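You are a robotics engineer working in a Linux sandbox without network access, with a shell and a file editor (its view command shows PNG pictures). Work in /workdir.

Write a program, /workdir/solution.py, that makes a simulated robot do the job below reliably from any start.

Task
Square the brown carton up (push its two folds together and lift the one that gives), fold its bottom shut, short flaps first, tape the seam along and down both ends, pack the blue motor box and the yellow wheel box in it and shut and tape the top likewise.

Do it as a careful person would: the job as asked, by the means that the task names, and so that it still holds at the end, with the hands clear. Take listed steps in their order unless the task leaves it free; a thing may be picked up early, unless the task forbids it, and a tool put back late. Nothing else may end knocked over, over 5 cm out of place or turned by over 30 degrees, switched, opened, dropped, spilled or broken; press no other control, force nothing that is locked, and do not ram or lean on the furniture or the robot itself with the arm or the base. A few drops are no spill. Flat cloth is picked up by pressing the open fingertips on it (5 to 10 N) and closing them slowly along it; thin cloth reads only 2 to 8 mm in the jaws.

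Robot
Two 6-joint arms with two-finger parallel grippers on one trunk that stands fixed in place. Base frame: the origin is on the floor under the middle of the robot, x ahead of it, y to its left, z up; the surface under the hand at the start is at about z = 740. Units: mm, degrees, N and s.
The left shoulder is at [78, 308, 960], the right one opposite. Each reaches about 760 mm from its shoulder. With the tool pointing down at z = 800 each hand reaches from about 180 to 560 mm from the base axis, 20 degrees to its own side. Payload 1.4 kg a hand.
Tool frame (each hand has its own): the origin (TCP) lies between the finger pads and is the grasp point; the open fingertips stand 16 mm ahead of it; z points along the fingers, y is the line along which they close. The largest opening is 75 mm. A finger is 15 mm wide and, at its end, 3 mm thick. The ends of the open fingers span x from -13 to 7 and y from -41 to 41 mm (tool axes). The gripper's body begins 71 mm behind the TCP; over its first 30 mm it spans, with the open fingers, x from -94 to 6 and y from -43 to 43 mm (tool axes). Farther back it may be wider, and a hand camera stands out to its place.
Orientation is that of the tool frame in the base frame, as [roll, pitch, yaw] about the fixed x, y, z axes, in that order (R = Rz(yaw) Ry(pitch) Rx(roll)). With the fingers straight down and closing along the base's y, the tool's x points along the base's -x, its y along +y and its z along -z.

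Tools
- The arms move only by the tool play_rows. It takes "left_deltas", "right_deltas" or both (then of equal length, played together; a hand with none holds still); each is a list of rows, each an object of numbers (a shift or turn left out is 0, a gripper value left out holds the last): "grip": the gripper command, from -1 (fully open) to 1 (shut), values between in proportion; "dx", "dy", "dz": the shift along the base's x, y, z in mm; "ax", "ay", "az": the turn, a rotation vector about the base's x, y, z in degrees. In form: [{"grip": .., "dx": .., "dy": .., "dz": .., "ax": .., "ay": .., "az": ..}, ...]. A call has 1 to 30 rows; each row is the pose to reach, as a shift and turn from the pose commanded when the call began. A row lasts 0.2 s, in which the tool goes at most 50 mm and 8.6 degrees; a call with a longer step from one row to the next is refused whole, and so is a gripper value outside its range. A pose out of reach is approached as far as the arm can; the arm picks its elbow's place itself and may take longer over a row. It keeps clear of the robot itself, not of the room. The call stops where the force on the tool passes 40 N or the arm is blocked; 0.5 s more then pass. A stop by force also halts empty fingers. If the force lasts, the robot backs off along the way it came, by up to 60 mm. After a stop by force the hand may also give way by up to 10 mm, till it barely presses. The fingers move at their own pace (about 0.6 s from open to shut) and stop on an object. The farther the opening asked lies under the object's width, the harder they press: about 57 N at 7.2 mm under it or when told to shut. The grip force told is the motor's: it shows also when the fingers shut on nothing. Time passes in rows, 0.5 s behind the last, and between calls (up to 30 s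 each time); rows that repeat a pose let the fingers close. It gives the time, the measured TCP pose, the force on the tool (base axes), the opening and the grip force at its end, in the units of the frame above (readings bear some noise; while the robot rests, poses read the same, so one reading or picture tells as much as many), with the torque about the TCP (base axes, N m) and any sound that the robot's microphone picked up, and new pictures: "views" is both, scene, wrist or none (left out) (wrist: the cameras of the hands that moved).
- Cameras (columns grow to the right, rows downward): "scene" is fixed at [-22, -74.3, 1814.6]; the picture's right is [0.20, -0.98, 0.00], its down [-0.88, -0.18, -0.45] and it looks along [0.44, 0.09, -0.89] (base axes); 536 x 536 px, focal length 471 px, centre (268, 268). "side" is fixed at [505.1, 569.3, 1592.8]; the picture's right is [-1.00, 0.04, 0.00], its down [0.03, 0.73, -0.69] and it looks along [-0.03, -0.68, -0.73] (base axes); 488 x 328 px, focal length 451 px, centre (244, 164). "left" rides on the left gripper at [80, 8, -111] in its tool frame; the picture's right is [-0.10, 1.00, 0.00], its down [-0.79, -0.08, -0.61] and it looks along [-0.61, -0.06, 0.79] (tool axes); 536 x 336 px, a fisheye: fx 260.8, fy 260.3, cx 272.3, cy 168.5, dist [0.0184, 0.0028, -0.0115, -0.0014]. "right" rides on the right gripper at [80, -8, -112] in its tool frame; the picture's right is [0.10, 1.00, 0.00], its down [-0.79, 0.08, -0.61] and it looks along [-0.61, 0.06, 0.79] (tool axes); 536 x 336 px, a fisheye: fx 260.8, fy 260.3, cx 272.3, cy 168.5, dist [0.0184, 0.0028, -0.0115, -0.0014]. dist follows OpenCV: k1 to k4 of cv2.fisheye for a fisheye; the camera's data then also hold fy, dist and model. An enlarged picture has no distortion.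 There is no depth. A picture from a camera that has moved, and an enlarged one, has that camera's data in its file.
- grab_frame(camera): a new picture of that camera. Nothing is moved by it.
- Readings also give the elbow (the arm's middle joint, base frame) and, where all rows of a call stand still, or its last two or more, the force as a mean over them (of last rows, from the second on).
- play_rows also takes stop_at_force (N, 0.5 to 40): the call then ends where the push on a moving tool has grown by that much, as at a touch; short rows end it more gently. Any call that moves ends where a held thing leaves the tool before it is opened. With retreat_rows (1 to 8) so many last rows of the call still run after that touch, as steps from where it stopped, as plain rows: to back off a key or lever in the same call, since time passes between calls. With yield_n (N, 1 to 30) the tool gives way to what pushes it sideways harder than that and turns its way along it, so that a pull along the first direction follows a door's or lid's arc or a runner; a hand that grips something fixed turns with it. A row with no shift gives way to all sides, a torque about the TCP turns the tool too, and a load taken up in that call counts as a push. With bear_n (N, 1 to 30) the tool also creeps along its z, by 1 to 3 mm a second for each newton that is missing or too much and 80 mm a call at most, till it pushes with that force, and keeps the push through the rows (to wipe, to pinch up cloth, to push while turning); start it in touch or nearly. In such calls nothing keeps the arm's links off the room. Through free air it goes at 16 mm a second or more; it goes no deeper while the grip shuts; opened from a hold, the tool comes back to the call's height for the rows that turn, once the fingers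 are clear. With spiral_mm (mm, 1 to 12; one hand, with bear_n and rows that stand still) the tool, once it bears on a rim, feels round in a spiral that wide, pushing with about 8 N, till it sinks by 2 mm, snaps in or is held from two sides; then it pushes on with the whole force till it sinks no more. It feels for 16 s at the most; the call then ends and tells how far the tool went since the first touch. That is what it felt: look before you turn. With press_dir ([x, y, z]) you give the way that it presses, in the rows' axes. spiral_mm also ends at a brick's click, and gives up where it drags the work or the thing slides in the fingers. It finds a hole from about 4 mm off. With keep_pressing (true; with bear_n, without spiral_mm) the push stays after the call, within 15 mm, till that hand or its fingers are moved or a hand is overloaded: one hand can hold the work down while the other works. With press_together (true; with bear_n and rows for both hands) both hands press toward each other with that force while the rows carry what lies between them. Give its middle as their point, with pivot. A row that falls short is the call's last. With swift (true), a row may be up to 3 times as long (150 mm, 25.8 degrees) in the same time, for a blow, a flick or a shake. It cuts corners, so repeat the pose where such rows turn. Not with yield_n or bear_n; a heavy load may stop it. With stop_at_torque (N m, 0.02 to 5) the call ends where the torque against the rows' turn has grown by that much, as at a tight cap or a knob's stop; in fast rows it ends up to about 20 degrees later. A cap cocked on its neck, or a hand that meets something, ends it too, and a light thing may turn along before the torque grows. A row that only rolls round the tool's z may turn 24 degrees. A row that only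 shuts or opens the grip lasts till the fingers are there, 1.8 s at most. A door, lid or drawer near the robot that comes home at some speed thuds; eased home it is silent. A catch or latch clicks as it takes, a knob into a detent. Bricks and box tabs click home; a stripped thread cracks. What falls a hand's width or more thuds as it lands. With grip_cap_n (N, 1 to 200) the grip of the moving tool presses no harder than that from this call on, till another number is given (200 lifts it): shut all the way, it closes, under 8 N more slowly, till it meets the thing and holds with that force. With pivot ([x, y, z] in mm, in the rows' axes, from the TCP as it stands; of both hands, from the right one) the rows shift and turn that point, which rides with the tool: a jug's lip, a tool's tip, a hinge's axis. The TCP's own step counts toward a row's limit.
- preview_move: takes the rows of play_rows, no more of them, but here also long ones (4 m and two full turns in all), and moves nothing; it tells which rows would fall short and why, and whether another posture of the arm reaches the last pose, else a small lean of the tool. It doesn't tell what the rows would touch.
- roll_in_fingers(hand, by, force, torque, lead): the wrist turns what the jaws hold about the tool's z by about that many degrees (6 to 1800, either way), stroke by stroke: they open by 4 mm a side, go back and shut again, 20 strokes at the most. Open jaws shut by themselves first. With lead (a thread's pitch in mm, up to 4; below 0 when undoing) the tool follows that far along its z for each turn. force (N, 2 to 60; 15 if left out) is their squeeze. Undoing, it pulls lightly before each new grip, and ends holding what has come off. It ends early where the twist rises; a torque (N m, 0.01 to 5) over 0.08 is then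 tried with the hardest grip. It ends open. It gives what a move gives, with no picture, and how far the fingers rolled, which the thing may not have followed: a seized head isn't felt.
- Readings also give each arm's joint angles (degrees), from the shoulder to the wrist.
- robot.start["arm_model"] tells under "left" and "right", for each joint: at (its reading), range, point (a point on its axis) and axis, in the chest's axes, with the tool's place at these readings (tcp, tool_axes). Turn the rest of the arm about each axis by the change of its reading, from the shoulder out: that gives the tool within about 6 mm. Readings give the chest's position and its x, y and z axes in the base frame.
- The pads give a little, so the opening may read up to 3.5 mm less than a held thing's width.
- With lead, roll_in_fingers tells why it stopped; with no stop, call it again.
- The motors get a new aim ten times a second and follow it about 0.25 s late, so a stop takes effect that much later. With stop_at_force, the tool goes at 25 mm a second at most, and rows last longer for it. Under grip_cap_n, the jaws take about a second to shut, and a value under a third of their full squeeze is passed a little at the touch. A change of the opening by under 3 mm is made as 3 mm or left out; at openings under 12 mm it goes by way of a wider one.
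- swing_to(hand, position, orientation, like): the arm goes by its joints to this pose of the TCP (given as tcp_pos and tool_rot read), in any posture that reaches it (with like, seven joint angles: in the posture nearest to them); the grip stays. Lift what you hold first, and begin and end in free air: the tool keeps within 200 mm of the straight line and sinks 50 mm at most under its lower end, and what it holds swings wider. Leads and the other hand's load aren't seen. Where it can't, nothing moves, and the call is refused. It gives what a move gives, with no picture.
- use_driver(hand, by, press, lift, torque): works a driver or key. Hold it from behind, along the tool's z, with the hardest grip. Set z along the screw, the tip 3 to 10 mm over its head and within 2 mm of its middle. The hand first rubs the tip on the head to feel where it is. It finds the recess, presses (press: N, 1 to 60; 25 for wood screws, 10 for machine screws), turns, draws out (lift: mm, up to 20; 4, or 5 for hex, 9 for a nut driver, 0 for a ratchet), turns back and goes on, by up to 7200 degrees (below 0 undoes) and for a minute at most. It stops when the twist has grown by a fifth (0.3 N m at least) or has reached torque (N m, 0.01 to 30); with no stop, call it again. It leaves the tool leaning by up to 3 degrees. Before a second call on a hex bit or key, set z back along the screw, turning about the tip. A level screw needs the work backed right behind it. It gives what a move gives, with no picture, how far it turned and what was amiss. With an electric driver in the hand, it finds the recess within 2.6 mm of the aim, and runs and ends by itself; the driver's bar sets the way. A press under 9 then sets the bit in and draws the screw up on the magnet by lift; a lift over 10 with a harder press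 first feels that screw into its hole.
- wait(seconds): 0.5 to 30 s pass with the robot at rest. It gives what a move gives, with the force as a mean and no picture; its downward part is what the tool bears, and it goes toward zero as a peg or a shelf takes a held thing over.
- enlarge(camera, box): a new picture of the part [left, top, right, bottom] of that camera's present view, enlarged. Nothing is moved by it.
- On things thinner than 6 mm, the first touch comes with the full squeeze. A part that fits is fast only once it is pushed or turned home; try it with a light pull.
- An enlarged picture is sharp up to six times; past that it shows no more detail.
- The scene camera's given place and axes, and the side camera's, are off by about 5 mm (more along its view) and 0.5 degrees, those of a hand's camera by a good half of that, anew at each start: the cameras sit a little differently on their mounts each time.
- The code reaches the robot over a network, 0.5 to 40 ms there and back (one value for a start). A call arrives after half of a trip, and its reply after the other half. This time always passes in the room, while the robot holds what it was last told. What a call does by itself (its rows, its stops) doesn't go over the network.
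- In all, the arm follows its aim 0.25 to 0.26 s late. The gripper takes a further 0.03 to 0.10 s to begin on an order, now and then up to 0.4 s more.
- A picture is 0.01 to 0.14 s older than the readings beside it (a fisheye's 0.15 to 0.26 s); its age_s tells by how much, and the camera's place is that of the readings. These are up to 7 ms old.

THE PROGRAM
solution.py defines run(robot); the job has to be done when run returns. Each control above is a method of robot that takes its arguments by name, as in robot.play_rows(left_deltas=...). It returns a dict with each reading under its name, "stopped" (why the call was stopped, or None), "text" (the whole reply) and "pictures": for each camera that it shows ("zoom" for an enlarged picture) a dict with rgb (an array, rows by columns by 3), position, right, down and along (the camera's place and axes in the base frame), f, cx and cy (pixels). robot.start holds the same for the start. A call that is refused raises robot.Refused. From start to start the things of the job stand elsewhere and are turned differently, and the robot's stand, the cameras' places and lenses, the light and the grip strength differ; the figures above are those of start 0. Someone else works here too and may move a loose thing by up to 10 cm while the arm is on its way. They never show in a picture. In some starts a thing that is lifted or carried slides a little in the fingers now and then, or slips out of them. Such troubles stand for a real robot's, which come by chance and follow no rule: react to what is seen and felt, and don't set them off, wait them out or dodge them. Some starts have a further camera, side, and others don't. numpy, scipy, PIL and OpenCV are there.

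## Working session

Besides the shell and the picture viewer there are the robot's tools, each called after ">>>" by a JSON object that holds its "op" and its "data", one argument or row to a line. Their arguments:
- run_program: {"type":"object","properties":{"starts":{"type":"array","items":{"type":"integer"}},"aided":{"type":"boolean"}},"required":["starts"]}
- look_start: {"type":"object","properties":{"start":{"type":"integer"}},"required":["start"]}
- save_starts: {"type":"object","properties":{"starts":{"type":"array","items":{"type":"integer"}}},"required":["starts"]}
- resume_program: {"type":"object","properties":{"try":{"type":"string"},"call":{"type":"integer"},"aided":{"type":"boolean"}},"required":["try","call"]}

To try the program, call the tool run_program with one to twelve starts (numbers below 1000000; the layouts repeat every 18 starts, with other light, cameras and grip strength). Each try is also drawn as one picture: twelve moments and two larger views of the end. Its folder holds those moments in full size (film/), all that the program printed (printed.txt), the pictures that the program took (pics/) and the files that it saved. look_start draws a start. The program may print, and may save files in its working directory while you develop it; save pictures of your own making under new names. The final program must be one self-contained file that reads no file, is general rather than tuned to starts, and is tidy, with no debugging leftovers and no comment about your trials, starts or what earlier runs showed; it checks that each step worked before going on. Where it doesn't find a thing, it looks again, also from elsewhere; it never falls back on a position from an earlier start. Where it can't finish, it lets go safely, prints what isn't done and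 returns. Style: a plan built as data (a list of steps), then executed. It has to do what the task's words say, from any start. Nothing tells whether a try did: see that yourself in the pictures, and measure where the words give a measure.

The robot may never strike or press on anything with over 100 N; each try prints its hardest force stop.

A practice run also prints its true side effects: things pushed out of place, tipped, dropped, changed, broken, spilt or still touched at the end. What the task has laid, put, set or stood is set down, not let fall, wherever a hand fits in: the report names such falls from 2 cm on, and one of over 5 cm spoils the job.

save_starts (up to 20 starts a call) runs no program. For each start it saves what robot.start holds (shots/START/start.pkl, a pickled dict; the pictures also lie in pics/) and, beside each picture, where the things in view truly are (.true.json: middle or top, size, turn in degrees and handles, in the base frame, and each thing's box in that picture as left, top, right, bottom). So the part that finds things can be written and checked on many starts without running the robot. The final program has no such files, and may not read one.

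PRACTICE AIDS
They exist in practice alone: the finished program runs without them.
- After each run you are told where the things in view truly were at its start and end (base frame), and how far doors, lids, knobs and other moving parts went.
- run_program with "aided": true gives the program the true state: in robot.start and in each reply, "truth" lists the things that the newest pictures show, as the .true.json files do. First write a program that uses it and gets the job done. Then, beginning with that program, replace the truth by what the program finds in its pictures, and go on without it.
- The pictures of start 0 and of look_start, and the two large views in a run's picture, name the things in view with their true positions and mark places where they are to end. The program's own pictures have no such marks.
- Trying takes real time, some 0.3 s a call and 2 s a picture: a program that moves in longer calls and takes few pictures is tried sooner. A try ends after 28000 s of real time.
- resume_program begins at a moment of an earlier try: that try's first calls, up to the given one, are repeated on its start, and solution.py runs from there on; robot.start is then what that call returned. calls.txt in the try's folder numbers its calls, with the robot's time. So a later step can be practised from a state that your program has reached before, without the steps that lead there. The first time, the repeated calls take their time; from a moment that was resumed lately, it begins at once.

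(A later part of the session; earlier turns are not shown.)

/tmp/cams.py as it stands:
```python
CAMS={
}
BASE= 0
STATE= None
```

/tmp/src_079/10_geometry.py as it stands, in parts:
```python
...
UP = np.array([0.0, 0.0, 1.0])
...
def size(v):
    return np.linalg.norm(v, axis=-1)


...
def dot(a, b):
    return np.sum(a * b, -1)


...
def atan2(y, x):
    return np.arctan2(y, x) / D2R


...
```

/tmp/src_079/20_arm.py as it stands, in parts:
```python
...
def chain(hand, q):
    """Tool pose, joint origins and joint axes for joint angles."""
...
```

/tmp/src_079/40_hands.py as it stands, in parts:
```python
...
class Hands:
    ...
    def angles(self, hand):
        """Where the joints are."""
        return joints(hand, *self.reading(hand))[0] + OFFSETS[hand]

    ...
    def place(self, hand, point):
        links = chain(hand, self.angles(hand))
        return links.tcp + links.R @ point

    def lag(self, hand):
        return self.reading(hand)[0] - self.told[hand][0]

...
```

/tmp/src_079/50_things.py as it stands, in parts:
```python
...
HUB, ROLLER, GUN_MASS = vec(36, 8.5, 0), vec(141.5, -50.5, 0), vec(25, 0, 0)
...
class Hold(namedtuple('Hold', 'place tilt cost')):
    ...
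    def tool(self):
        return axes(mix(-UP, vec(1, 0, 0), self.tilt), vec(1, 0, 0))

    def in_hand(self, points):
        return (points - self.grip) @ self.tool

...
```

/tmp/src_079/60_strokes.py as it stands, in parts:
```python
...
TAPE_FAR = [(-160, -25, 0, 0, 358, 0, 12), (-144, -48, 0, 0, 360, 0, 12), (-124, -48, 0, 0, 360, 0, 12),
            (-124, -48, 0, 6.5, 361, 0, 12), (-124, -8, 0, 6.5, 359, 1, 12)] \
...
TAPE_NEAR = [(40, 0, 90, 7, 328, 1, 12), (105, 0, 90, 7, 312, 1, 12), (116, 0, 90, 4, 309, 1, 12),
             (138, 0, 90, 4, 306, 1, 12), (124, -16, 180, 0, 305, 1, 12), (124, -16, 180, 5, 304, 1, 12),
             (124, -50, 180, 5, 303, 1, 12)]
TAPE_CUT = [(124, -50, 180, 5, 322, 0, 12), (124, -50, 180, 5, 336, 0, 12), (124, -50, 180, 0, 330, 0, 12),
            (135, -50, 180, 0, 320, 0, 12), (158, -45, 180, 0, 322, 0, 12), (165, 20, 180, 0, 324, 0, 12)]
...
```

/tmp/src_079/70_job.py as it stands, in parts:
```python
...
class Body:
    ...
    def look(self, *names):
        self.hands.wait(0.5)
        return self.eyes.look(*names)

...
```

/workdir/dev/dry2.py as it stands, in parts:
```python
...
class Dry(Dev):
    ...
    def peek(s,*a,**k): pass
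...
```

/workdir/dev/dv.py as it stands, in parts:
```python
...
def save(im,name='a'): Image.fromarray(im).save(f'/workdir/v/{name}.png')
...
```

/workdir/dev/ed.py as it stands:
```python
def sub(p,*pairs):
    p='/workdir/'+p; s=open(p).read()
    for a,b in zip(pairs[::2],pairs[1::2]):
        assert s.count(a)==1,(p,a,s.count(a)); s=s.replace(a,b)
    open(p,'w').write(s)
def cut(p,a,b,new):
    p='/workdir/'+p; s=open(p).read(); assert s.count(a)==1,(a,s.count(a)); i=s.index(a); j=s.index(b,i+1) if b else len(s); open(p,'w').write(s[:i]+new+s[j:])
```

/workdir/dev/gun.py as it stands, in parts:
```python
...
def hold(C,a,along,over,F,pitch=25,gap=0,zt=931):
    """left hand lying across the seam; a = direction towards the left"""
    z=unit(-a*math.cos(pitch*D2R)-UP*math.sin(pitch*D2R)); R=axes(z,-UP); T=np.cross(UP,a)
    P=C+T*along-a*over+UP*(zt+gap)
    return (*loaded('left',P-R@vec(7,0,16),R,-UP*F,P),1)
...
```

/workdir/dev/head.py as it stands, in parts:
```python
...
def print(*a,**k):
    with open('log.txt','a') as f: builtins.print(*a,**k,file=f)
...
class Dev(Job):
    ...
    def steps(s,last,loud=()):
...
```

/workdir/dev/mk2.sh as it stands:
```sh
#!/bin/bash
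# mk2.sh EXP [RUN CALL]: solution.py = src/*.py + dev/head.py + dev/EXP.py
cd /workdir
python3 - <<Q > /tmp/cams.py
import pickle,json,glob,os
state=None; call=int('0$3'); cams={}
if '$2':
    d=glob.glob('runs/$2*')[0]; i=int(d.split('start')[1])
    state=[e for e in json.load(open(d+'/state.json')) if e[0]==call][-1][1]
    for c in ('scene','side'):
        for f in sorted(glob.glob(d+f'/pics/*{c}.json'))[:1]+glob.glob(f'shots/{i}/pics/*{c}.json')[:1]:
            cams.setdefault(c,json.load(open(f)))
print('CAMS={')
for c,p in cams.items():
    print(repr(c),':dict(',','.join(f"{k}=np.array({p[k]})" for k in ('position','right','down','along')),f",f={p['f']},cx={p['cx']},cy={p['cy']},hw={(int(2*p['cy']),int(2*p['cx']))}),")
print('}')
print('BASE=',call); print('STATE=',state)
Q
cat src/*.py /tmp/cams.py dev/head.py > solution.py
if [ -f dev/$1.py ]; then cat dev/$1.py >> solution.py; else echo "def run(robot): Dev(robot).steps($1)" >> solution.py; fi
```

```bash
cd /workdir && cat dev/head.py | cut -c1-230; cat src/30_plan*
```

```text
# ===== dev =====
import json,traceback,time as _t,builtins
from PIL import Image
np.set_printoptions(precision=0,suppress=True,linewidth=170)
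def print(*a,**k):
    with open('log.txt','a') as f: builtins.print(*a,**k,file=f)
def shout(*a): print(*a); builtins.print(*a)
def enc(x):
    if isinstance(x,tuple) and hasattr(x,'_fields'): return {'NT':type(x).__name__,'v':[enc(v) for v in x]}
    if isinstance(x,np.ndarray): return {'A':x.tolist()}
    if isinstance(x,dict): return {'D':[[k,enc(v)] for k,v in x.items()]}
    if isinstance(x,tuple): return {'T':[enc(v) for v in x]}
    if isinstance(x,list): return [enc(v) for v in x]
    if isinstance(x,np.generic): return x.item()
    if x is None or isinstance(x,(int,float,str,bool)): return x
    return None
def dec(x):
    if isinstance(x,list): return [dec(v) for v in x]
    if not isinstance(x,dict): return x
    if 'NT' in x: return globals()[x['NT']](*dec(x['v']))
    if 'A' in x: return np.array(x['A'])
    if 'D' in x: return {k:dec(v) for k,v in x['D']}
    return tuple(dec(x['T']))
def jl(name,x):
    with open(name,'a') as f: f.write(json.dumps(x)+'\n')
class Count:
    def __init__(s,r): s.r=r; s.n=BASE; s.start=r.start; s.Refused=getattr(r,'Refused',Exception); s.T={}; s.all={}; s.tr(r.start)
    def tr(s,r):
        if r.get('pictures') and r.get('truth') is not None:
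            T={t['name']:t for t in r['truth']}; s.T.update(T); s.all.update(T); jl('truth.jsonl',[s.n,list(r['pictures']),r['truth']])
    def __getattr__(s,k):
        f=getattr(s.r,k)
        def g(**kw):
            if k=='play_rows': s.T={}
            s.n+=1; r=f(**kw); s.tr(r); return r
        return g
def true_carton(T,prior):
    P=lambda n:vec(*T['brown carton'+n]['centre'])
    ang=[T[k]['now'] for k in('brown carton left wall','brown carton right wall') if k in T] or [180-T[k]['now'] for k in ('brown carton back wall',) if k in T]
    if not ang: return None
    ang=ang[0]; ins=T.get('brown carton inside')
    y=(T.get('brown carton') or ins or {'yaw':prior.yaw})['yaw']; yaw=prior.yaw+wrap(y-prior.yaw,180); a=heading(yaw)
    if isinstance(prior,Sleeve):
        for n,off in (('',0),(' left wall',-120+85*cos(ang)),(' back wall',170*cos(ang)),(' right wall',120+85*cos(ang))):
            if 'brown carton'+n in T: return Sleeve(P(n)*FLAT+a*off,yaw,ang)
    pairs=[(P(u)+P(v))/2 for u,v in(('',' back wall'),(' left wall',' right wall')) if 'brown carton'+u in T and 'brown carton'+v in T]
    if not pairs and not ins: return None
    c=pairs[0]*FLAT if pairs else vec(*ins['top'][:2],0)
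    f=lambda ns:np.mean([T[k]['now'] for k in (f'brown carton {n} {prior.end} flap' for n in ns) if k in T] or [-1])
    return Carton(c,yaw,prior.end,f(('left','right')),f(('front','back')))
def true_thing(T,th):
    if isinstance(th,(Sleeve,Carton)): return true_carton(T,th)
    t=T.get({'red':'red tape gun','blue':'blue motor box','yellow':'yellow wheel box'}[th.paint])
    return t and th._replace(centre=vec(*t['centre'][:2],0),yaw=th.yaw+wrap(t['yaw']-th.yaw,360 if th.paint=='red' else 180))
def angles(T):
    g=lambda *ns:'/'.join('%d'%T[k]['now'] if k in T else '-' for k in('brown carton '+n for n in ns))
    return f"w {g('left wall','right wall')} B {g('left bottom flap','right bottom flap','front bottom flap','back bottom flap')} T {g('left top flap','right top flap','front top flap','back top flap')} t{T.get('brown carton',{}).
HELP=True
class Eyes(Eyes):
    def shoot(s,name):
        r=super().shoot(name); jl('shots.jsonl',[s.hands.robot.n,name,enc(r[2])]); return r
class Dev(Job):
    def __init__(s,robot):
        s.r=Count(robot); super().__init__(s.r); s.k=0; s.S=[]; s.loud=True; s.pairs=[]; s.gauge=(0.,0*UP)
        if STATE:
            d=dec(STATE); s.hands.told=d.pop('told'); OFFSETS.update(d.pop('OFFSETS')); s.eyes.__dict__.update(d.pop('eyes_')); s.__dict__.update(d)
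            if 'folding' not in d and 'work' in d: s.folding={e:place_for(short_strokes,TRUNK+s.bench.bulk(),s.bench,s.work,e) for e in RIM}
    def keep(s,step):
        d={k:v for k,v in s.__dict__.items() if k not in('r','hands','eyes','k','S','loud','pictures','troubles')}; d['told']=s.hands.told; d['step']=step
        d['eyes_']=dict(askew=s.eyes.askew,seats=s.eyes.seats); d['OFFSETS']=OFFSETS
        s.S.append((s.r.n,enc(d))); json.dump(s.S,open('state.json','w'))
    def log(s,*a):
        if a[0]!='margins' or s.loud or min(m for m,c in a[1].values())<3: print('  ',*a)
    def said(s,tag,m,quiet=False):
        th=m.thing; tr=true_thing(s.r.all if tag.startswith('seek') else s.r.T,th)
        o=f'  [{s.r.n}] {tag} {th.centre[:2]} {th.yaw:.0f} {[v if isinstance(v,str) else round(v) for v in th[2:]] if th.paint=="card" else ""} seen {m.seen:.2f} share {m.share:.2f}'
        if tr:
            if tag.startswith('seek') and m.good and len(s.pairs)<4:
                s.pairs.append((tr.centre,th.centre))
                if len(s.pairs)==4:
                    A,B=np.array(s.pairs).transpose(1,0,2); a,b=A-A.mean(0),B-B.mean(0); w=float(atan2(np.cross(a,b)[:,2].sum(),(a*b).sum()))
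                    s.gauge=(w,B.mean(0)-turn(UP*w)@A.mean(0)); print('   gauge %.1f'%w,(B-A).mean(0),'res',(B-A@turn(-UP*w)-s.gauge[1])[:,:2].tolist().__repr__()[:0],np.round(B-A@turn(-UP*w)-s.gauge[1])[:,:2].ravel())
            tr=tr._replace(centre=turn(UP*s.gauge[0])@tr.centre+s.gauge[1],yaw=tr.yaw+s.gauge[0])
            e=th.centre-tr.centre; o+=f' ERR {e[:2]} {th.yaw-tr.yaw:.1f}'+(' '+angles(s.r.T) if th.paint=='card' and not quiet else '')
            if size(e)>8 or abs(th.yaw-tr.yaw)>4: o+=' <<<'
        jl('said.jsonl',[s.r.n,tag,enc(m),enc(tr)])
        if not quiet or '<<<' in o or not m.good: print(o)
    def helped(s,what,call,prior,tol=15):
        got=call(); tr=true_thing(s.r.T,got)
        if tr is not None:
            tr=tr._replace(centre=turn(UP*s.gauge[0])@tr.centre+s.gauge[1],yaw=tr.yaw+s.gauge[0])
            if size(got.centre-tr.centre)>tol or abs(got.yaw-tr.yaw)>(7 if got.paint=='card' else 16): print('VISIONFAIL',s.r.n,what)
        return got
    def inspect(s,*o):
        s.carton=s.helped('inspect',lambda:Job.inspect(s,*o),s.carton); return s.carton
    def spot(s,name,thing,hand): return s.helped('spot '+name,lambda:Job.spot(s,name,thing,hand),thing)
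    def st(s,tag,hs=SIDE):
        o=f'  [{s.r.n}] {tag}'
        for h in hs:
            o+=f" |{h[0]} p{s.hands.place(h,0*UP)} e{s.hands.lag(h)} F{np.array(s.hands.read[h+'_contact_force'])} w{s.hands.width(h):.0f}"
        print(o,{w:s.hands.heard.count(w) for w in('thud','rip','snap','crack','click') if w in s.hands.heard} or '')
    def peek(s,sz=500,force=False):
        if not (s.loud or force) or s.carton is None: return
        at=s.carton.centre+UP*840; c=CAMS.get('scene') or s.r.start['pictures'].get('scene')
        d=at-c['position']; z=d@c['along']; px=np.array([c['cx']+c['f']*(d@c['right'])/z,c['cy']+c['f']*(d@c['down'])/z])
        H,W=c.get('hw') or c['rgb'].shape[:2]; hs=min(sz/2*c['f']/z,H/2-1); px=np.clip(px,[hs,hs],[W-hs,H-hs])
        p=s.r.enlarge(camera='scene',box=[int(px[0]-hs),int(px[1]-hs),int(px[0]+hs),int(px[1]+hs)])['pictures']['zoom']
        s.k+=1; Image.fromarray(p['rgb']).save(f'x{s.k:02d}.png')
        c=true_carton(s.r.T,s.carton)
        print(f'     x{s.k}',*(() if c is None else (c.centre[:2],round(c.yaw),angles(s.r.T))))
    def troubled(s,e):
        print(''.join(traceback.format_tb(e.__traceback__)[-4:]).replace('File "solution.py", ','').replace('~','').replace('^','')[-600:]); print('TROUBLE in',s.now,':',str(e)[:150]); s.st('now'); s.peek(force=True)
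    def steps(s,last,loud=()):
        for k in range(getattr(s,'step',0),last):
            title,f,*a=PLAN[k]; s.keep(k); s.now=k; s.loud=k in loud; print(f'[{s.r.n}] {k} {title} t={s.hands.read.get("t",0):.0f}')
            try:
                if not s.perform(title,lambda s,*a:getattr(s,f.__name__)(*a),*a): shout('GAVE UP in',k); return
            except Exception as e:
                print(traceback.format_exc()[-900:]); shout('CRASH in',k,title,':',repr(e)); s.st('now'); s.peek(force=True); return
        s.keep(last); shout(f'[{s.r.n}] end t={s.hands.read.get("t",0):.0f}')
# ---------------------------------------------------------------------------------- motion planning

# One station of a stroke: where the working point of the hand is, the tool's usual orientation there,
# the force with which it pushes, the jaws' opening, the shape that the work has by then, the share
# of the stroke's freedom to lean that applies there, and how far the leaning tool is spun about its z.
Station = namedtuple('Station', 'at R push width solids loose spin', defaults=(0 * UP, 0.0, (), 1.0, 0.0))
Stroke = namedtuple('Stroke', 'q at point widths margin cost')


def over(value, limit):
    return np.maximum(value - limit, 0) ** 2


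def shortfall(margin, wanted):
    return over(wanted, margin) + 12 * over(0, margin)


def aim(hand, stations, room, point=TIP, lean=(0, 0, 0), drift=1.0, loath=0.002, load=(), weight=None, rounds=10):
    """Joint commands for a stroke. The tool may depart from its usual orientation by up to lean about
    its own axes, so as to keep within the joints' ranges and clear of the room; drift is how much
    that departure may change along the stroke. Weight is (tool point, N) of what the hand carries."""
    at, usual, push = (np.array([station[k] for station in stations], float) for k in range(3))
    along = np.linspace(-1, 1, len(stations))[:, None] * drift
    lean = vec(*lean) * vec(*(station.loose for station in stations))[:, None]
    spin = vec(*(station.spin for station in stations))[:, None]

    def rate(choice):
        away = choice[:, None, :3] + choice[:, None, 3:] * along
        tilt = away[..., :2] / np.maximum(size(away[..., :2]), 1)[..., None]
        away = np.concatenate([tilt, np.clip(away[..., 2:], -1, 1)], -1) * lean
        R = usual @ turn(away * FLAT) @ turn((away + spin) * UP)
        q, stretch = joints(hand, at - R @ point, R)
        links = chain(hand, q)
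        told = q + give(links, at, push)
        if weight:
            told = told + give(links, links.tcp + links.R @ weight[0], UP * weight[1])
        free = np.min([slack(hand, q), slack(hand, told), 0.6 * stretch, huddle(links)], 0)
        far, near = [], []
        for k, station in enumerate(stations):
            centres, radii = hull(Chain(*(part[:, k] for part in links)), station.width, load)
            above = centres[..., 2] - radii - TABLE + 24 * (radii < 11)
            far.append(np.minimum(distance(centres, room) - radii, above + 8).min(-1))
            near.append((distance(centres, station.solids) - radii).min(-1))
        far, near = np.stack(far, 1), np.stack(near, 1)
        cost = (shortfall(free, 12) + 0.5 * shortfall(0.6 * stretch, 12) + shortfall(far / 2, 12)
                + shortfall(near, 12) + loath * dot(away * vec(1, 1, 0.4), away)).mean(1) \
            + 0.002 * (np.diff(q, axis=1) ** 2).sum((1, 2))
        return told, np.minimum(free, np.minimum(far, near + 3)).min(1), cost

    choice = np.zeros(6)
    if lean.any():
        choice = search(lambda c: rate(c)[2], choice, vec(0.6, 0.6, 0.5, 0.2, 0.2, 0.15), rounds)
    told, margin, cost = rate(choice[None])
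    return Stroke(told[0], at, point, [station.width for station in stations], margin[0], cost[0])


def apart(strokes):
    """The least clearance between the arms while they play their strokes in step."""
    left, right = strokes['left'], strokes['right']
    balls = [hull(chain('left', q), width) for q, width in zip(left.q, left.widths)]
    return min((distance(centres, arm_solids('right', q, width)) - radii).min()
               for (centres, radii), q, width in zip(balls, right.q, right.widths))


def route(hand, start, goal, room, width, load=()):
    """A curve in joint space through free air, and its least clearance away from its ends."""
    t = np.linspace(0, 1, 31)[:, None]
    wanted = np.minimum(45, 8 + 300 * np.minimum(t, 1 - t))[:, 0]

    def rate(bulge):
        q = start + (goal - start) * t + 3 * t * (1 - t) * ((1 - t) * bulge[:, None, :6] + t * bulge[:, None, 6:])
        centres, radii = hull(chain(hand, q), width, load)
        clear = (np.minimum(distance(centres, room), centres[..., 2] - TABLE) - radii).min(-1)
        travel = size(np.diff(centres[:, :, 0], axis=1)).sum(1)
        cost = (shortfall(clear, wanted) + 10 * shortfall(slack(hand, q), 6)).mean(1) \
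            + 0.01 * travel + 0.001 * dot(bulge, bulge)
        return q, clear, cost

    bulge = np.zeros(12)
    if (rate(bulge[None])[1][0] < 0.8 * wanted).any():
        raised = [np.tile(vec(0, -25, 5, 0, 0, 0) * k, 2) for k in range(3)]
        bulge = search(lambda b: rate(b)[2], raised, 20, rounds=9, crowd=70, shrink=0.78)
    q, clear, _ = rate(bulge[None])
    return q[0], clear[0, 3:-3].min()


def framing(links, points):
    """How many degrees points lie, on the mean, outside the band of a hand's picture that its fingers leave free."""
    x, y, z = np.moveaxis((points - links.tcp[:, None]) @ links.R - EYE, -1, 0)
    return np.sqrt(over(np.abs(atan2(y, np.hypot(x, z))), 48) + over(np.abs(atan2(-x, z) - 16), 14)).mean(-1)


def clearance(hand, q, room):
    centres, radii = hull(chain(hand, q), WIDEST)
    return (np.minimum(distance(centres, room), centres[..., 2] - TABLE) - radii).min(-1)


def viewpoint(hand, usual, room, points, facing=UP, stay=0.02):
    """A posture near the usual one from which a hand's camera sees some points of a surface."""
    def cost(q):
        links = chain(hand, q)
        eye = links.tcp + links.R @ EYE
        way, sights = eye - points.mean(0), np.linspace(eye[:, None], points[None, :8], 12)
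        return 3 * framing(links, points) + shortfall(clearance(hand, q, room) / 3, 18) + shortfall(slack(hand, q), 10) \
            + 300 * over(0.5, dot(unit(way), facing)) + 0.002 * over(260, size(way)) \
            + 3 * np.maximum(10 - distance(sights, TRUNK).min(0), 0).mean(-1) \
            + stay * size(links.tcp - chain(hand, usual).tcp) + 0.06 * size(q - usual)

    return search(cost, usual, vec(25, 20, 20, 30, 30, 60), rounds=14, crowd=150, shrink=0.8)


def varied_views(hand, start, room, board, count):
    """Postures, as unlike each other as can be, from which a hand's camera sees the leaflet."""
    q = np.random.default_rng(count).uniform(vec(-40, -40, 40, -70, 20, -100), vec(90, 70, 160, 78, 160, 100), (80000, 6))
    links = chain(hand, q)
    way = links.tcp + links.R @ EYE - board.spot(*vec(0, 150))
    q = q[(size(way) > 260) & (size(way) < 650) & (dot(unit(way), board.normal) > 0.45) & (links.tcp[:, 2] < 1120)
          & (links.R[:, 2, 2] < 0) & (dot(links.R @ vec(-0.28, 0, 0.96), -unit(way)) > 0.7)]
    q = q[np.argsort(framing(chain(hand, q), board.spot(vec(-150, 150, -150, 150), vec(70, 70, 230, 230))))[:1500]]
    q = q[clearance(hand, q, room) > 45][:300]
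    chosen, gaps = [], np.full(len(q), np.inf)
    for _ in range(min(count, len(q))):
        chosen.append(q[gaps.argmax()])
        gaps = np.minimum(gaps, size((q - chosen[-1]) * vec(1.5, 1.5, 1, 1, 1, 0.6)))
    tour = [start]
    while chosen:
        tour.append(chosen.pop(np.argmin(size(chosen - tour[-1]))))
    return tour[1:]
```

```bash
cd /workdir && cat > dev/k1.py <<'E'
STEPWISE=False
class Done(BaseException): pass
class X(Dev):
    def roller(s,tag):
        c=s.carton._replace(long=90); L=chain('right',s.hands.angles('right')); p=L.tcp+L.R@s.hold.in_hand(ROLLER)-c.lid
        head=L.R@s.hold.tool.T[:,0]
        print(f'  [{s.r.n}] {tag} s {dot(p,c.along):.1f} c {dot(p,c.across):.1f} z {p[2]:.1f} A {atan2(dot(head,c.along),-head[2])%360:.1f} lag {s.hands.lag("right")} F {np.array(s.hands.read["right_contact_force"])} L {s.hands.place("left",0*UP)}',s.hands.heard.count('rip'),s.hands.heard.count('snap'))
    def play(s,strokes,first,last=None,pace=10,rest=0):
        if 'right' in strokes and len(strokes['right'].q)==len(TAPE_FAR+TAPE_NEAR+TAPE_CUT) and first==4:
            s.roller('3')
            if STEPWISE:
                for k in range(first,last):
                    Dev.play(s,strokes,k,k+1,pace); s.roller(k)
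            else: Dev.play(s,strokes,first,last,pace,rest); s.roller(last-1)
            s.peek(400,force=True); s.look('left','right'); raise Done
        Dev.play(s,strokes,first,last,pace,rest)
def run(robot):
    try: X(robot).steps(10)
    except Done: pass
E
bash dev/mk2.sh k1 079_start86 338
```

```text
(no output)
```

>>> {"op": "resume_program", "data": {
  "try": "079_start86",
  "call": 338,
  "aided": true
}}

```text
start 86: the program ran to its end; ended at 727 s after 1 calls; force stops 0; side effects: none; picture: runs/080_start86/film.png
truly, at the start (base frame, mm): brown carton middle [294.0, -173.0, 742.0], turned -135.0 degrees; blue motor box middle [461.0, -76.0, 764.0], turned 36.0 degrees; brown carton inside top [262.0, -142.0, 828.0], turned -135.0 degrees; yellow wheel box middle [556.0, 36.0, 760.0], turned 117.0 degrees; brown carton back top flap middle [240.0, -360.0, 752.0], turned to 0.0 degrees (shut 90.0, open 0.0); brown carton back wall middle [173.0, -293.0, 752.0], turned to 178.0 degrees (shut 90.0, open 0.0); brown carton front top flap middle [360.0, -239.0, 742.0], turned to 0.0 degrees (shut 90.0, open 0.0); leaflet middle [445.0, -444.0, 873.0], turned -135.0 degrees; brown carton left top flap middle [382.0, -212.0, 749.0], turned to 0.0 degrees (shut 90.0, open 0.0); brown carton left wall middle [318.0, -148.0, 749.0], turned to 2.0 degrees (shut 90.0, open 0.0); brown carton back bottom flap middle [107.0, -227.0, 752.0], turned to 0.0 degrees (shut 90.0, open 0.0); brown carton front bottom flap middle [227.0, -107.0, 742.0], turned to 0.0 degrees (shut 90.0, open 0.0); brown carton left bottom flap middle [255.0, -85.0, 749.0], turned to 0.0 degrees (shut 90.0, open 0.0); red tape gun middle [6.0, -495.0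, 769.0], turned -35.0 degrees
truly, at the end (base frame, mm): brown carton middle [401.0, -101.0, 876.0], turned -39.0 degrees; blue motor box middle [14.0, -719.0, 764.0], turned -98.0 degrees; brown carton inside top [455.0, -34.0, 921.0], turned -39.0 degrees; yellow wheel box middle [-109.0, -643.0, 760.0], turned 62.0 degrees; leaflet middle [445.0, -444.0, 873.0], turned -135.0 degrees; brown carton left wall middle [363.0, 41.0, 876.0], turned to 87.7 degrees (shut 90.0, open 0.0); brown carton left bottom flap middle [395.0, 12.0, 923.0], turned to 89.8 degrees (shut 90.0, open 0.0); brown carton front bottom flap middle [422.0, -74.0, 953.0], turned to 53.2 degrees (shut 90.0, open 0.0); brown carton left top flap middle [363.0, 41.0, 787.0], turned to 0.0 degrees (shut 90.0, open 0.0); brown carton back bottom flap middle [493.0, 3.0, 953.0], turned to 53.1 degrees (shut 90.0, open 0.0); red tape gun middle [6.0, -495.0, 769.0], turned -35.0 degrees; brown carton front top flap middle [401.0, -101.0, 783.0], turned to 1.0 degrees (shut 90.0, open 0.0); brown carton back wall middle [515.0, 30.0, 876.0], turned to 92.3 degrees (shut 90.0, open 0.0); brown carton right bottom flap middle [520.0, -84.0, 918.0], turned to 96.4 degrees (shut 90.0, open 0.0); brown carton right wall middle [553.0, -112.0, 876.0], turned to 87.7 degrees (shut 90.0, open 0.0); brown carton back top flap middle [514.0, 29.0, 783.0], turned to 0.8 degrees (shut 90.0, open 0.0)
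truly, parts that move: brown carton back top flap turns from 90 (shut) to 0 (open) degrees: 0 at the start, 0 to 0.8 on the way, 0.8 at the end; brown carton back wall turns from 90 (shut) to 0 (open) degrees: 178 at the start, 45 to 178 on the way, 92.3 at the end; brown carton front top flap turns from 90 (shut) to 0 (open) degrees: 0 at the start, 0 to 7.7 on the way, 1 at the end; brown carton left top flap turns from 90 (shut) to 0 (open) degrees: 0 at the start, 0 to 0 on the way, 0 at the end; brown carton left wall turns from 90 (shut) to 0 (open) degrees: 2 at the start, 2 to 135 on the way, 87.7 at the end; brown carton back bottom flap turns from 90 (shut) to 0 (open) degrees: 0 at the start, -1.5 to 90.3 on the way, 53.1 at the end; brown carton front bottom flap turns from 90 (shut) to 0 (open) degrees: 0 at the start, -1.5 to 90.3 on the way, 53.2 at the end; brown carton left bottom flap turns from 90 (shut) to 0 (open) degrees: 0 at the start, 0 to 146.8 on the way, 89.8 at the end
CRASH in 9 tape the bottom : AttributeError("'X' object has no attribute 'pictures'")
```

```bash
cd /workdir && python - <<'E'
exec(open('dev/ed.py').read())
sub('dev/head.py',"s.__dict__.update(d)\n","s.__dict__.update(d); s.pictures=[]\n")
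E
bash dev/mk2.sh k1 079_start86 338
```

```text
(no output)
```

>>> {"op": "resume_program", "data": {
  "try": "079_start86",
  "call": 338
}}

```text
start 86: the program ran to its end; ended at 807 s after 42 calls; force stops 0; side effects: carton back bottom is still touched; carton front bottom is still touched; tape gun is still touched; picture: runs/081_start86/film.png
truly, at the start (base frame, mm): brown carton middle [294.0, -173.0, 742.0], turned -135.0 degrees; blue motor box middle [461.0, -76.0, 764.0], turned 36.0 degrees; brown carton inside top [262.0, -142.0, 828.0], turned -135.0 degrees; yellow wheel box middle [556.0, 36.0, 760.0], turned 117.0 degrees; brown carton back top flap middle [240.0, -360.0, 752.0], turned to 0.0 degrees (shut 90.0, open 0.0); brown carton back wall middle [173.0, -293.0, 752.0], turned to 178.0 degrees (shut 90.0, open 0.0); brown carton front top flap middle [360.0, -239.0, 742.0], turned to 0.0 degrees (shut 90.0, open 0.0); leaflet middle [445.0, -444.0, 873.0], turned -135.0 degrees; brown carton left top flap middle [382.0, -212.0, 749.0], turned to 0.0 degrees (shut 90.0, open 0.0); brown carton left wall middle [318.0, -148.0, 749.0], turned to 2.0 degrees (shut 90.0, open 0.0); brown carton back bottom flap middle [107.0, -227.0, 752.0], turned to 0.0 degrees (shut 90.0, open 0.0); brown carton front bottom flap middle [227.0, -107.0, 742.0], turned to 0.0 degrees (shut 90.0, open 0.0); brown carton left bottom flap middle [255.0, -85.0, 749.0], turned to 0.0 degrees (shut 90.0, open 0.0); red tape gun middle [6.0, -495.0, 769.0], turned -35.0 degrees
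truly, at the end (base frame, mm): brown carton middle [358.0, -64.0, 876.0], turned -41.0 degrees; brown carton inside top [415.0, 1.0, 921.0], turned -41.0 degrees; brown carton back bottom flap middle [449.0, 29.0, 927.0], turned to 90.3 degrees (shut 90.0, open 0.0); brown carton front bottom flap middle [386.0, -32.0, 927.0], turned to 90.3 degrees (shut 90.0, open 0.0); brown carton right bottom flap middle [478.0, -52.0, 918.0], turned to 96.4 degrees (shut 90.0, open 0.0); red tape gun middle [494.0, -94.0, 1070.0], turned -51.0 degrees; brown carton left bottom flap middle [358.0, 49.0, 923.0], turned to 90.0 degrees (shut 90.0, open 0.0); brown carton back wall middle [478.0, 62.0, 876.0], turned to 92.3 degrees (shut 90.0, open 0.0); brown carton right wall middle [509.0, -82.0, 876.0], turned to 87.7 degrees (shut 90.0, open 0.0); brown carton left wall middle [326.0, 79.0, 876.0], turned to 87.7 degrees (shut 90.0, open 0.0); brown carton back top flap middle [477.0, 61.0, 783.0], turned to 0.8 degrees (shut 90.0, open 0.0); brown carton front top flap middle [358.0, -64.0, 783.0], turned to 0.7 degrees (shut 90.0, open 0.0); brown carton left top flap middle [326.0, 79.0, 786.0], turned to 0.0 degrees (shut 90.0, open 0.0); leaflet middle [445.0, -444.0, 873.0], turned -135.0 degrees
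truly, parts that move: brown carton back top flap turns from 90 (shut) to 0 (open) degrees: 0 at the start, 0 to 0.9 on the way, 0.8 at the end; brown carton back wall turns from 90 (shut) to 0 (open) degrees: 178 at the start, 92.3 to 178 on the way, 92.3 at the end; brown carton front top flap turns from 90 (shut) to 0 (open) degrees: 0 at the start, 0 to 1 on the way, 0.7 at the end; brown carton left top flap turns from 90 (shut) to 0 (open) degrees: 0 at the start, 0 to 0 on the way, 0 at the end; brown carton left wall turns from 90 (shut) to 0 (open) degrees: 2 at the start, 2 to 87.7 on the way, 87.7 at the end; brown carton back bottom flap turns from 90 (shut) to 0 (open) degrees: 0 at the start, 0 to 90.3 on the way, 90.3 at the end; brown carton front bottom flap turns from 90 (shut) to 0 (open) degrees: 0 at the start, 0 to 90.3 on the way, 90.3 at the end; brown carton left bottom flap turns from 90 (shut) to 0 (open) degrees: 0 at the start, 0 to 90 on the way, 90 at the end
```

```bash
cd /workdir; d=$(ls -d runs/*start86 | tail -1); echo $d; cat $d/log.txt | sed 's/  */ /g' | cut -c1-170; ls $d/pics | tail -8; ls $d
```

```text
runs/081_start86
[338] 9 tape the bottom t=726
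 [342] tape gun [ -12. -505.] -34 seen 0.85 share 0.95
 [351] boss |r p[ 22. -517. 818.] e[0. 2. 3.] F[-2. -3. 9.] w27 
 [356] tape gun [ -23. -544.] -19 seen 0.80 share 0.92
 [360] tape gun [ -21. -538.] -20 seen 0.94 share 0.95
 [365] gun |r p[ -62. -544. 835.] e[-6. -1. -6.] F[-0. 0. -6.] w22 
 beside margin 22
 [370] steady |l p[415. -12. 934.] e[ 37. -34. 54.] F[-1. 0. 18.] w75 |r p[ -63. -544. 835.] e[-6. -1. -6.] F[-1. -1. -5.] w22 
 [373] far wall |l p[415. -13. 934.] e[ 37. -35. 55.] F[-0. 0. 17.] w75 |r p[ 580. -143. 1063.] e[ 19. -18. -2.] F[ 6. -4. -3.] w22 {'rip': 1}
 [374] 3 s -127.1 c -1.8 z -45.9 A 2.5 lag [ 19. -18. -2.] F [ 6. -4. -3.] L [415. -13. 934.] 1 0
 [376] 12 s -69.3 c -29.2 z -4.3 A 336.3 lag [ 19. -24. -4.] F [12. -4. -1.] L [415. -13. 934.] 2 0
 x1
423_right.json
423_right.png
426_zoom.json
426_zoom.png
429_left.json
429_left.png
430_right.json
430_right.png
calls.txt
film
film.png
log.txt
pics
printed.txt
said.jsonl
shots.jsonl
solution.py
state.json
x01.png
```

```bash
cd /workdir && python - <<'E'
from PIL import Image
d='runs/081_start86/'
a=Image.open(d+'x01.png'); b=Image.open(d+'pics/429_left.png'); print(a.size,b.size)
im=Image.new('RGB',(a.size[0]+b.size[0]*3//2,max(a.size[1],b.size[1]*3//2))); im.paste(a,(0,0)); im.paste(b.resize((b.size[0]*3//2,b.size[1]*3//2)),(a.size[0],0)); im.save('v/a.png')
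E
sed -i 's/STEPWISE=False/STEPWISE=True/' dev/k1.py; bash dev/mk2.sh k1 079_start86 338
```

```text
(536, 536) (536, 336)
```

View /workdir/v/a.png

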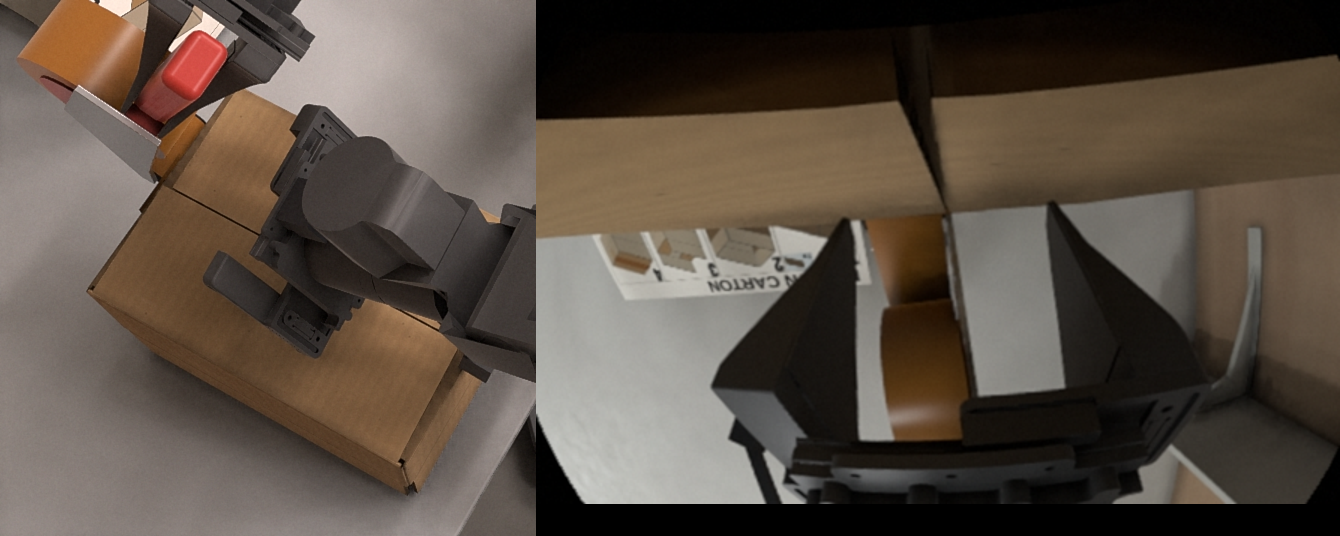

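>>> {"op": "resume_program", "data": {
  "try": "079_start86",
  "call": 338
}}

```text
start 86: the program ran to its end; ended at 811 s after 49 calls; force stops 0; side effects: carton back bottom is still touched; carton front bottom is still touched; tape gun is still touched; picture: runs/082_start86/film.png
truly, at the start (base frame, mm): brown carton middle [294.0, -173.0, 742.0], turned -135.0 degrees; blue motor box middle [461.0, -76.0, 764.0], turned 36.0 degrees; brown carton inside top [262.0, -142.0, 828.0], turned -135.0 degrees; yellow wheel box middle [556.0, 36.0, 760.0], turned 117.0 degrees; brown carton back top flap middle [240.0, -360.0, 752.0], turned to 0.0 degrees (shut 90.0, open 0.0); brown carton back wall middle [173.0, -293.0, 752.0], turned to 178.0 degrees (shut 90.0, open 0.0); brown carton front top flap middle [360.0, -239.0, 742.0], turned to 0.0 degrees (shut 90.0, open 0.0); leaflet middle [445.0, -444.0, 873.0], turned -135.0 degrees; brown carton left top flap middle [382.0, -212.0, 749.0], turned to 0.0 degrees (shut 90.0, open 0.0); brown carton left wall middle [318.0, -148.0, 749.0], turned to 2.0 degrees (shut 90.0, open 0.0); brown carton back bottom flap middle [107.0, -227.0, 752.0], turned to 0.0 degrees (shut 90.0, open 0.0); brown carton front bottom flap middle [227.0, -107.0, 742.0], turned to 0.0 degrees (shut 90.0, open 0.0); brown carton left bottom flap middle [255.0, -85.0, 749.0], turned to 0.0 degrees (shut 90.0, open 0.0); red tape gun middle [6.0, -495.0, 769.0], turned -35.0 degrees
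truly, at the end (base frame, mm): brown carton middle [358.0, -64.0, 876.0], turned -41.0 degrees; brown carton inside top [415.0, 1.0, 921.0], turned -41.0 degrees; brown carton back bottom flap middle [449.0, 29.0, 927.0], turned to 90.3 degrees (shut 90.0, open 0.0); brown carton front bottom flap middle [386.0, -32.0, 927.0], turned to 90.3 degrees (shut 90.0, open 0.0); brown carton right bottom flap middle [478.0, -52.0, 918.0], turned to 96.4 degrees (shut 90.0, open 0.0); red tape gun middle [495.0, -95.0, 1071.0], turned -52.0 degrees; brown carton left bottom flap middle [357.0, 50.0, 923.0], turned to 90.0 degrees (shut 90.0, open 0.0); brown carton back wall middle [477.0, 62.0, 876.0], turned to 92.3 degrees (shut 90.0, open 0.0); brown carton right wall middle [509.0, -82.0, 876.0], turned to 87.7 degrees (shut 90.0, open 0.0); brown carton left wall middle [326.0, 80.0, 876.0], turned to 87.7 degrees (shut 90.0, open 0.0); brown carton back top flap middle [477.0, 61.0, 783.0], turned to 0.9 degrees (shut 90.0, open 0.0); brown carton front top flap middle [358.0, -64.0, 783.0], turned to 0.7 degrees (shut 90.0, open 0.0); brown carton left top flap middle [326.0, 80.0, 786.0], turned to 0.0 degrees (shut 90.0, open 0.0); leaflet middle [445.0, -444.0, 873.0], turned -135.0 degrees
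truly, parts that move: brown carton back top flap turns from 90 (shut) to 0 (open) degrees: 0 at the start, 0 to 0.9 on the way, 0.9 at the end; brown carton back wall turns from 90 (shut) to 0 (open) degrees: 178 at the start, 92.3 to 178 on the way, 92.3 at the end; brown carton front top flap turns from 90 (shut) to 0 (open) degrees: 0 at the start, 0 to 1 on the way, 0.7 at the end; brown carton left top flap turns from 90 (shut) to 0 (open) degrees: 0 at the start, 0 to 0 on the way, 0 at the end; brown carton left wall turns from 90 (shut) to 0 (open) degrees: 2 at the start, 2 to 87.7 on the way, 87.7 at the end; brown carton back bottom flap turns from 90 (shut) to 0 (open) degrees: 0 at the start, 0 to 90.3 on the way, 90.3 at the end; brown carton front bottom flap turns from 90 (shut) to 0 (open) degrees: 0 at the start, 0 to 90.3 on the way, 90.3 at the end; brown carton left bottom flap turns from 90 (shut) to 0 (open) degrees: 0 at the start, 0 to 90 on the way, 90 at the end
```

```bash
cd /workdir; d=$(ls -d runs/*start86 | tail -1); echo $d; cat $d/log.txt | sed 's/  */ /g' | cut -c1-170 | tail -13
```

```text
runs/082_start86
 [370] steady |l p[416. -12. 934.] e[ 38. -34. 55.] F[-1. 1. 16.] w75 |r p[ -63. -542. 835.] e[-7. -1. -6.] F[-1. -0. -5.] w22 
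 [373] far wall |l p[416. -12. 934.] e[ 38. -34. 55.] F[-1. 0. 17.] w75 |r p[ 580. -144. 1063.] e[ 19. -18. -2.] F[ 3. -4. -4.] w22 {'rip': 1}
 [374] 3 s -127.8 c -2.4 z -46.1 A 2.5 lag [ 19. -18. -2.] F [ 3. -4. -4.] L [416. -12. 934.] 1 0
 [375] 4 s -127.4 c 1.2 z -5.6 A 0.7 lag [ 20. -18. -6.] F [ 5. -3. -4.] L [416. -12. 934.] 2 0
 [376] 5 s -127.2 c -1.1 z -3.9 A 358.2 lag [ 20. -18. -2.] F [ 9. -4. -2.] L [416. -12. 934.] 2 0
 [377] 6 s -126.7 c -3.7 z -4.7 A 357.0 lag [ 21. -18. -2.] F [ 4. -5. -5.] L [416. -12. 934.] 2 0
 [378] 7 s -127.1 c -8.9 z -4.8 A 355.0 lag [ 19. -17. -1.] F [14. -3. -2.] L [416. -12. 934.] 2 0
 [379] 8 s -127.2 c -11.2 z -7.4 A 353.1 lag [ 16. -16. -4.] F [-0. -4. -8.] L [416. -12. 934.] 2 0
 [380] 9 s -127.8 c -14.2 z -7.1 A 350.8 lag [ 13. -13. -4.] F [ 4. -3. -8.] L [416. -12. 934.] 2 0
 [381] 10 s -128.3 c -17.1 z -7.2 A 348.8 lag [ 9. -11. -7.] F [ 8. -3. -2.] L [416. -12. 934.] 2 0
 [382] 11 s -100.6 c -24.2 z -4.8 A 341.9 lag [ 15. -19. -2.] F [ 8. -3. -2.] L [416. -12. 934.] 2 0
 [383] 12 s -69.3 c -29.8 z -4.1 A 336.8 lag [ 20. -25. -3.] F [ 9. -4. -3.] L [416. -12. 934.] 2 0
 x1
```

```bash
cd /workdir && ls runs/079_start83/pics | grep png | tail -22 | tr '\n' ' '; python - <<'E'
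from PIL import Image
import glob
d='runs/079_start83/'
F=sorted(glob.glob(d+'pics/*.png'),key=lambda f:int(f.split('/')[-1].split('_')[0]))
L=[f for f in F if 'left' in f][-1]; R=[f for f in F if 'right' in f][-1]
im=Image.new('RGB',(1072,872))
im.paste(Image.open(d+'x06.png'),(0,0)); im.paste(Image.open(d+'x05.png'),(536,0)); im.paste(Image.open(L),(0,536)); im.paste(Image.open(R),(536,536)); im.save('v/a.png')
E
sed -n 60,150p src/50_things.py
```

```text
913_left.png 914_right.png 920_scene.png 921_left.png 922_right.png 924_scene.png 925_left.png 926_right.png 928_zoom.png 937_scene.png 938_left.png 939_right.png 945_scene.png 946_left.png 947_right.png 949_scene.png 950_left.png 951_right.png 953_zoom.png 962_scene.png 963_left.png 964_right.png 
    def bulk(self):
        lean, height = 2 * HALF_WIDE * cos(self.angle), 2 * HALF_WIDE * sin(self.angle) + 2 * CARD
        return [block(self.at(-lean / 2, 0, height / 2), self.yaw,
                      2 * (HALF_LONG + CARD) + abs(lean), self.BREADTH, height)]

    solids = bulk


class Tumbled(Sleeve):
    """The carton with its bottom shut, lying on a long wall with its open top towards the robot."""
    BREADTH = FLAP + WALL + 2 * CARD

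    def shapes(self):
        return [self]


class Carton(namedtuple('Carton', 'centre yaw end short long skew', defaults=(0.0, 0.0, 0.0)), Placed):
    """The squared carton, standing with its bottom or top end up. Its long axis points to the left;
    short and long are the angles of the upper flaps, and skew is how far the short walls are off square."""
    paint = 'card'
    faces = (0, 90, 180, 270)

    @property
    def rim(self):
        return RIM[self.end]

    @property
    def push_height(self):
        return self.rim - TABLE - 25

    @property
    def gaping(self):
        """Whether the short flaps stand upright."""
        return self.short < 20

    @property
    def limp(self):
        """Nothing keeps it square before its bottom is folded."""
        return self.end == 'bottom' and self.short < 50

    @property
    def winged(self):
        """Whether it can be led by a long flap."""
        return self.long < 20 and not self.limp

    @property
    def pinch(self):
        return Pinch(self.centre + UP * (self.rim - (10 if self.end == 'top' else 35)), self.yaw)

    def shapes(self):
        """The shapes that it may have by now."""
        return [self._replace(skew=skew) for skew in range(-42, 19, 6)] if self.limp else [self]

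    @property
    def sideways(self):
        return heading(self.yaw + self.skew - 90)

    @property
    def lid(self):
        return self.centre + UP * (self.rim + 2 * CARD)

    def hinge(self, kind, side):
        """Middle of an upper flap's hinge, and the level direction in which the flap folds."""
        if kind == 'short':
            return self.centre + side * HALF_LONG * self.along + self.rim * UP, -side * heading(self.yaw + self.skew)
        return self.centre + side * HALF_WIDE * self.sideways + (self.rim + CARD) * UP, -side * self.across

    def flap(self, kind, side, angle):
        hinge, inward = self.hinge(kind, side)
        R = axes(mix(UP, inward, angle), mix(UP, inward, angle + 90))
        breadth = 2 * (HALF_WIDE if kind == 'short' else HALF_LONG) - 6
        return Solid(hinge + R @ vec(-CARD / 2, 0, FLAP / 2), R, vec(CARD, breadth, FLAP) / 2)

    def flaps(self):
        return {(kind, side): self.flap(kind, side, getattr(self, kind)) for kind in ('short', 'long') for side in (1, -1)}

    def solids(self):
        walls = []
        for kind, side in self.flaps():
            hinge, inward = self.hinge(kind, side)
            drop = hinge[2] - TABLE
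            walls.append(Solid(hinge - inward * CARD / 2 - UP * drop / 2, axes(UP, inward),
                               vec(CARD / 2, (HALF_WIDE if kind == 'short' else HALF_LONG) + CARD, drop / 2)))
        return walls + list(self.flaps().values())

    def body(self):
        return np.array([self.at(end * (HALF_LONG + CARD), 0, height) + side * (HALF_WIDE + CARD) * self.sideways
                         for end in (1, -1) for side in (1, -1) for height in (0, self.rim + CARD - TABLE)])

    def parts(self):
```

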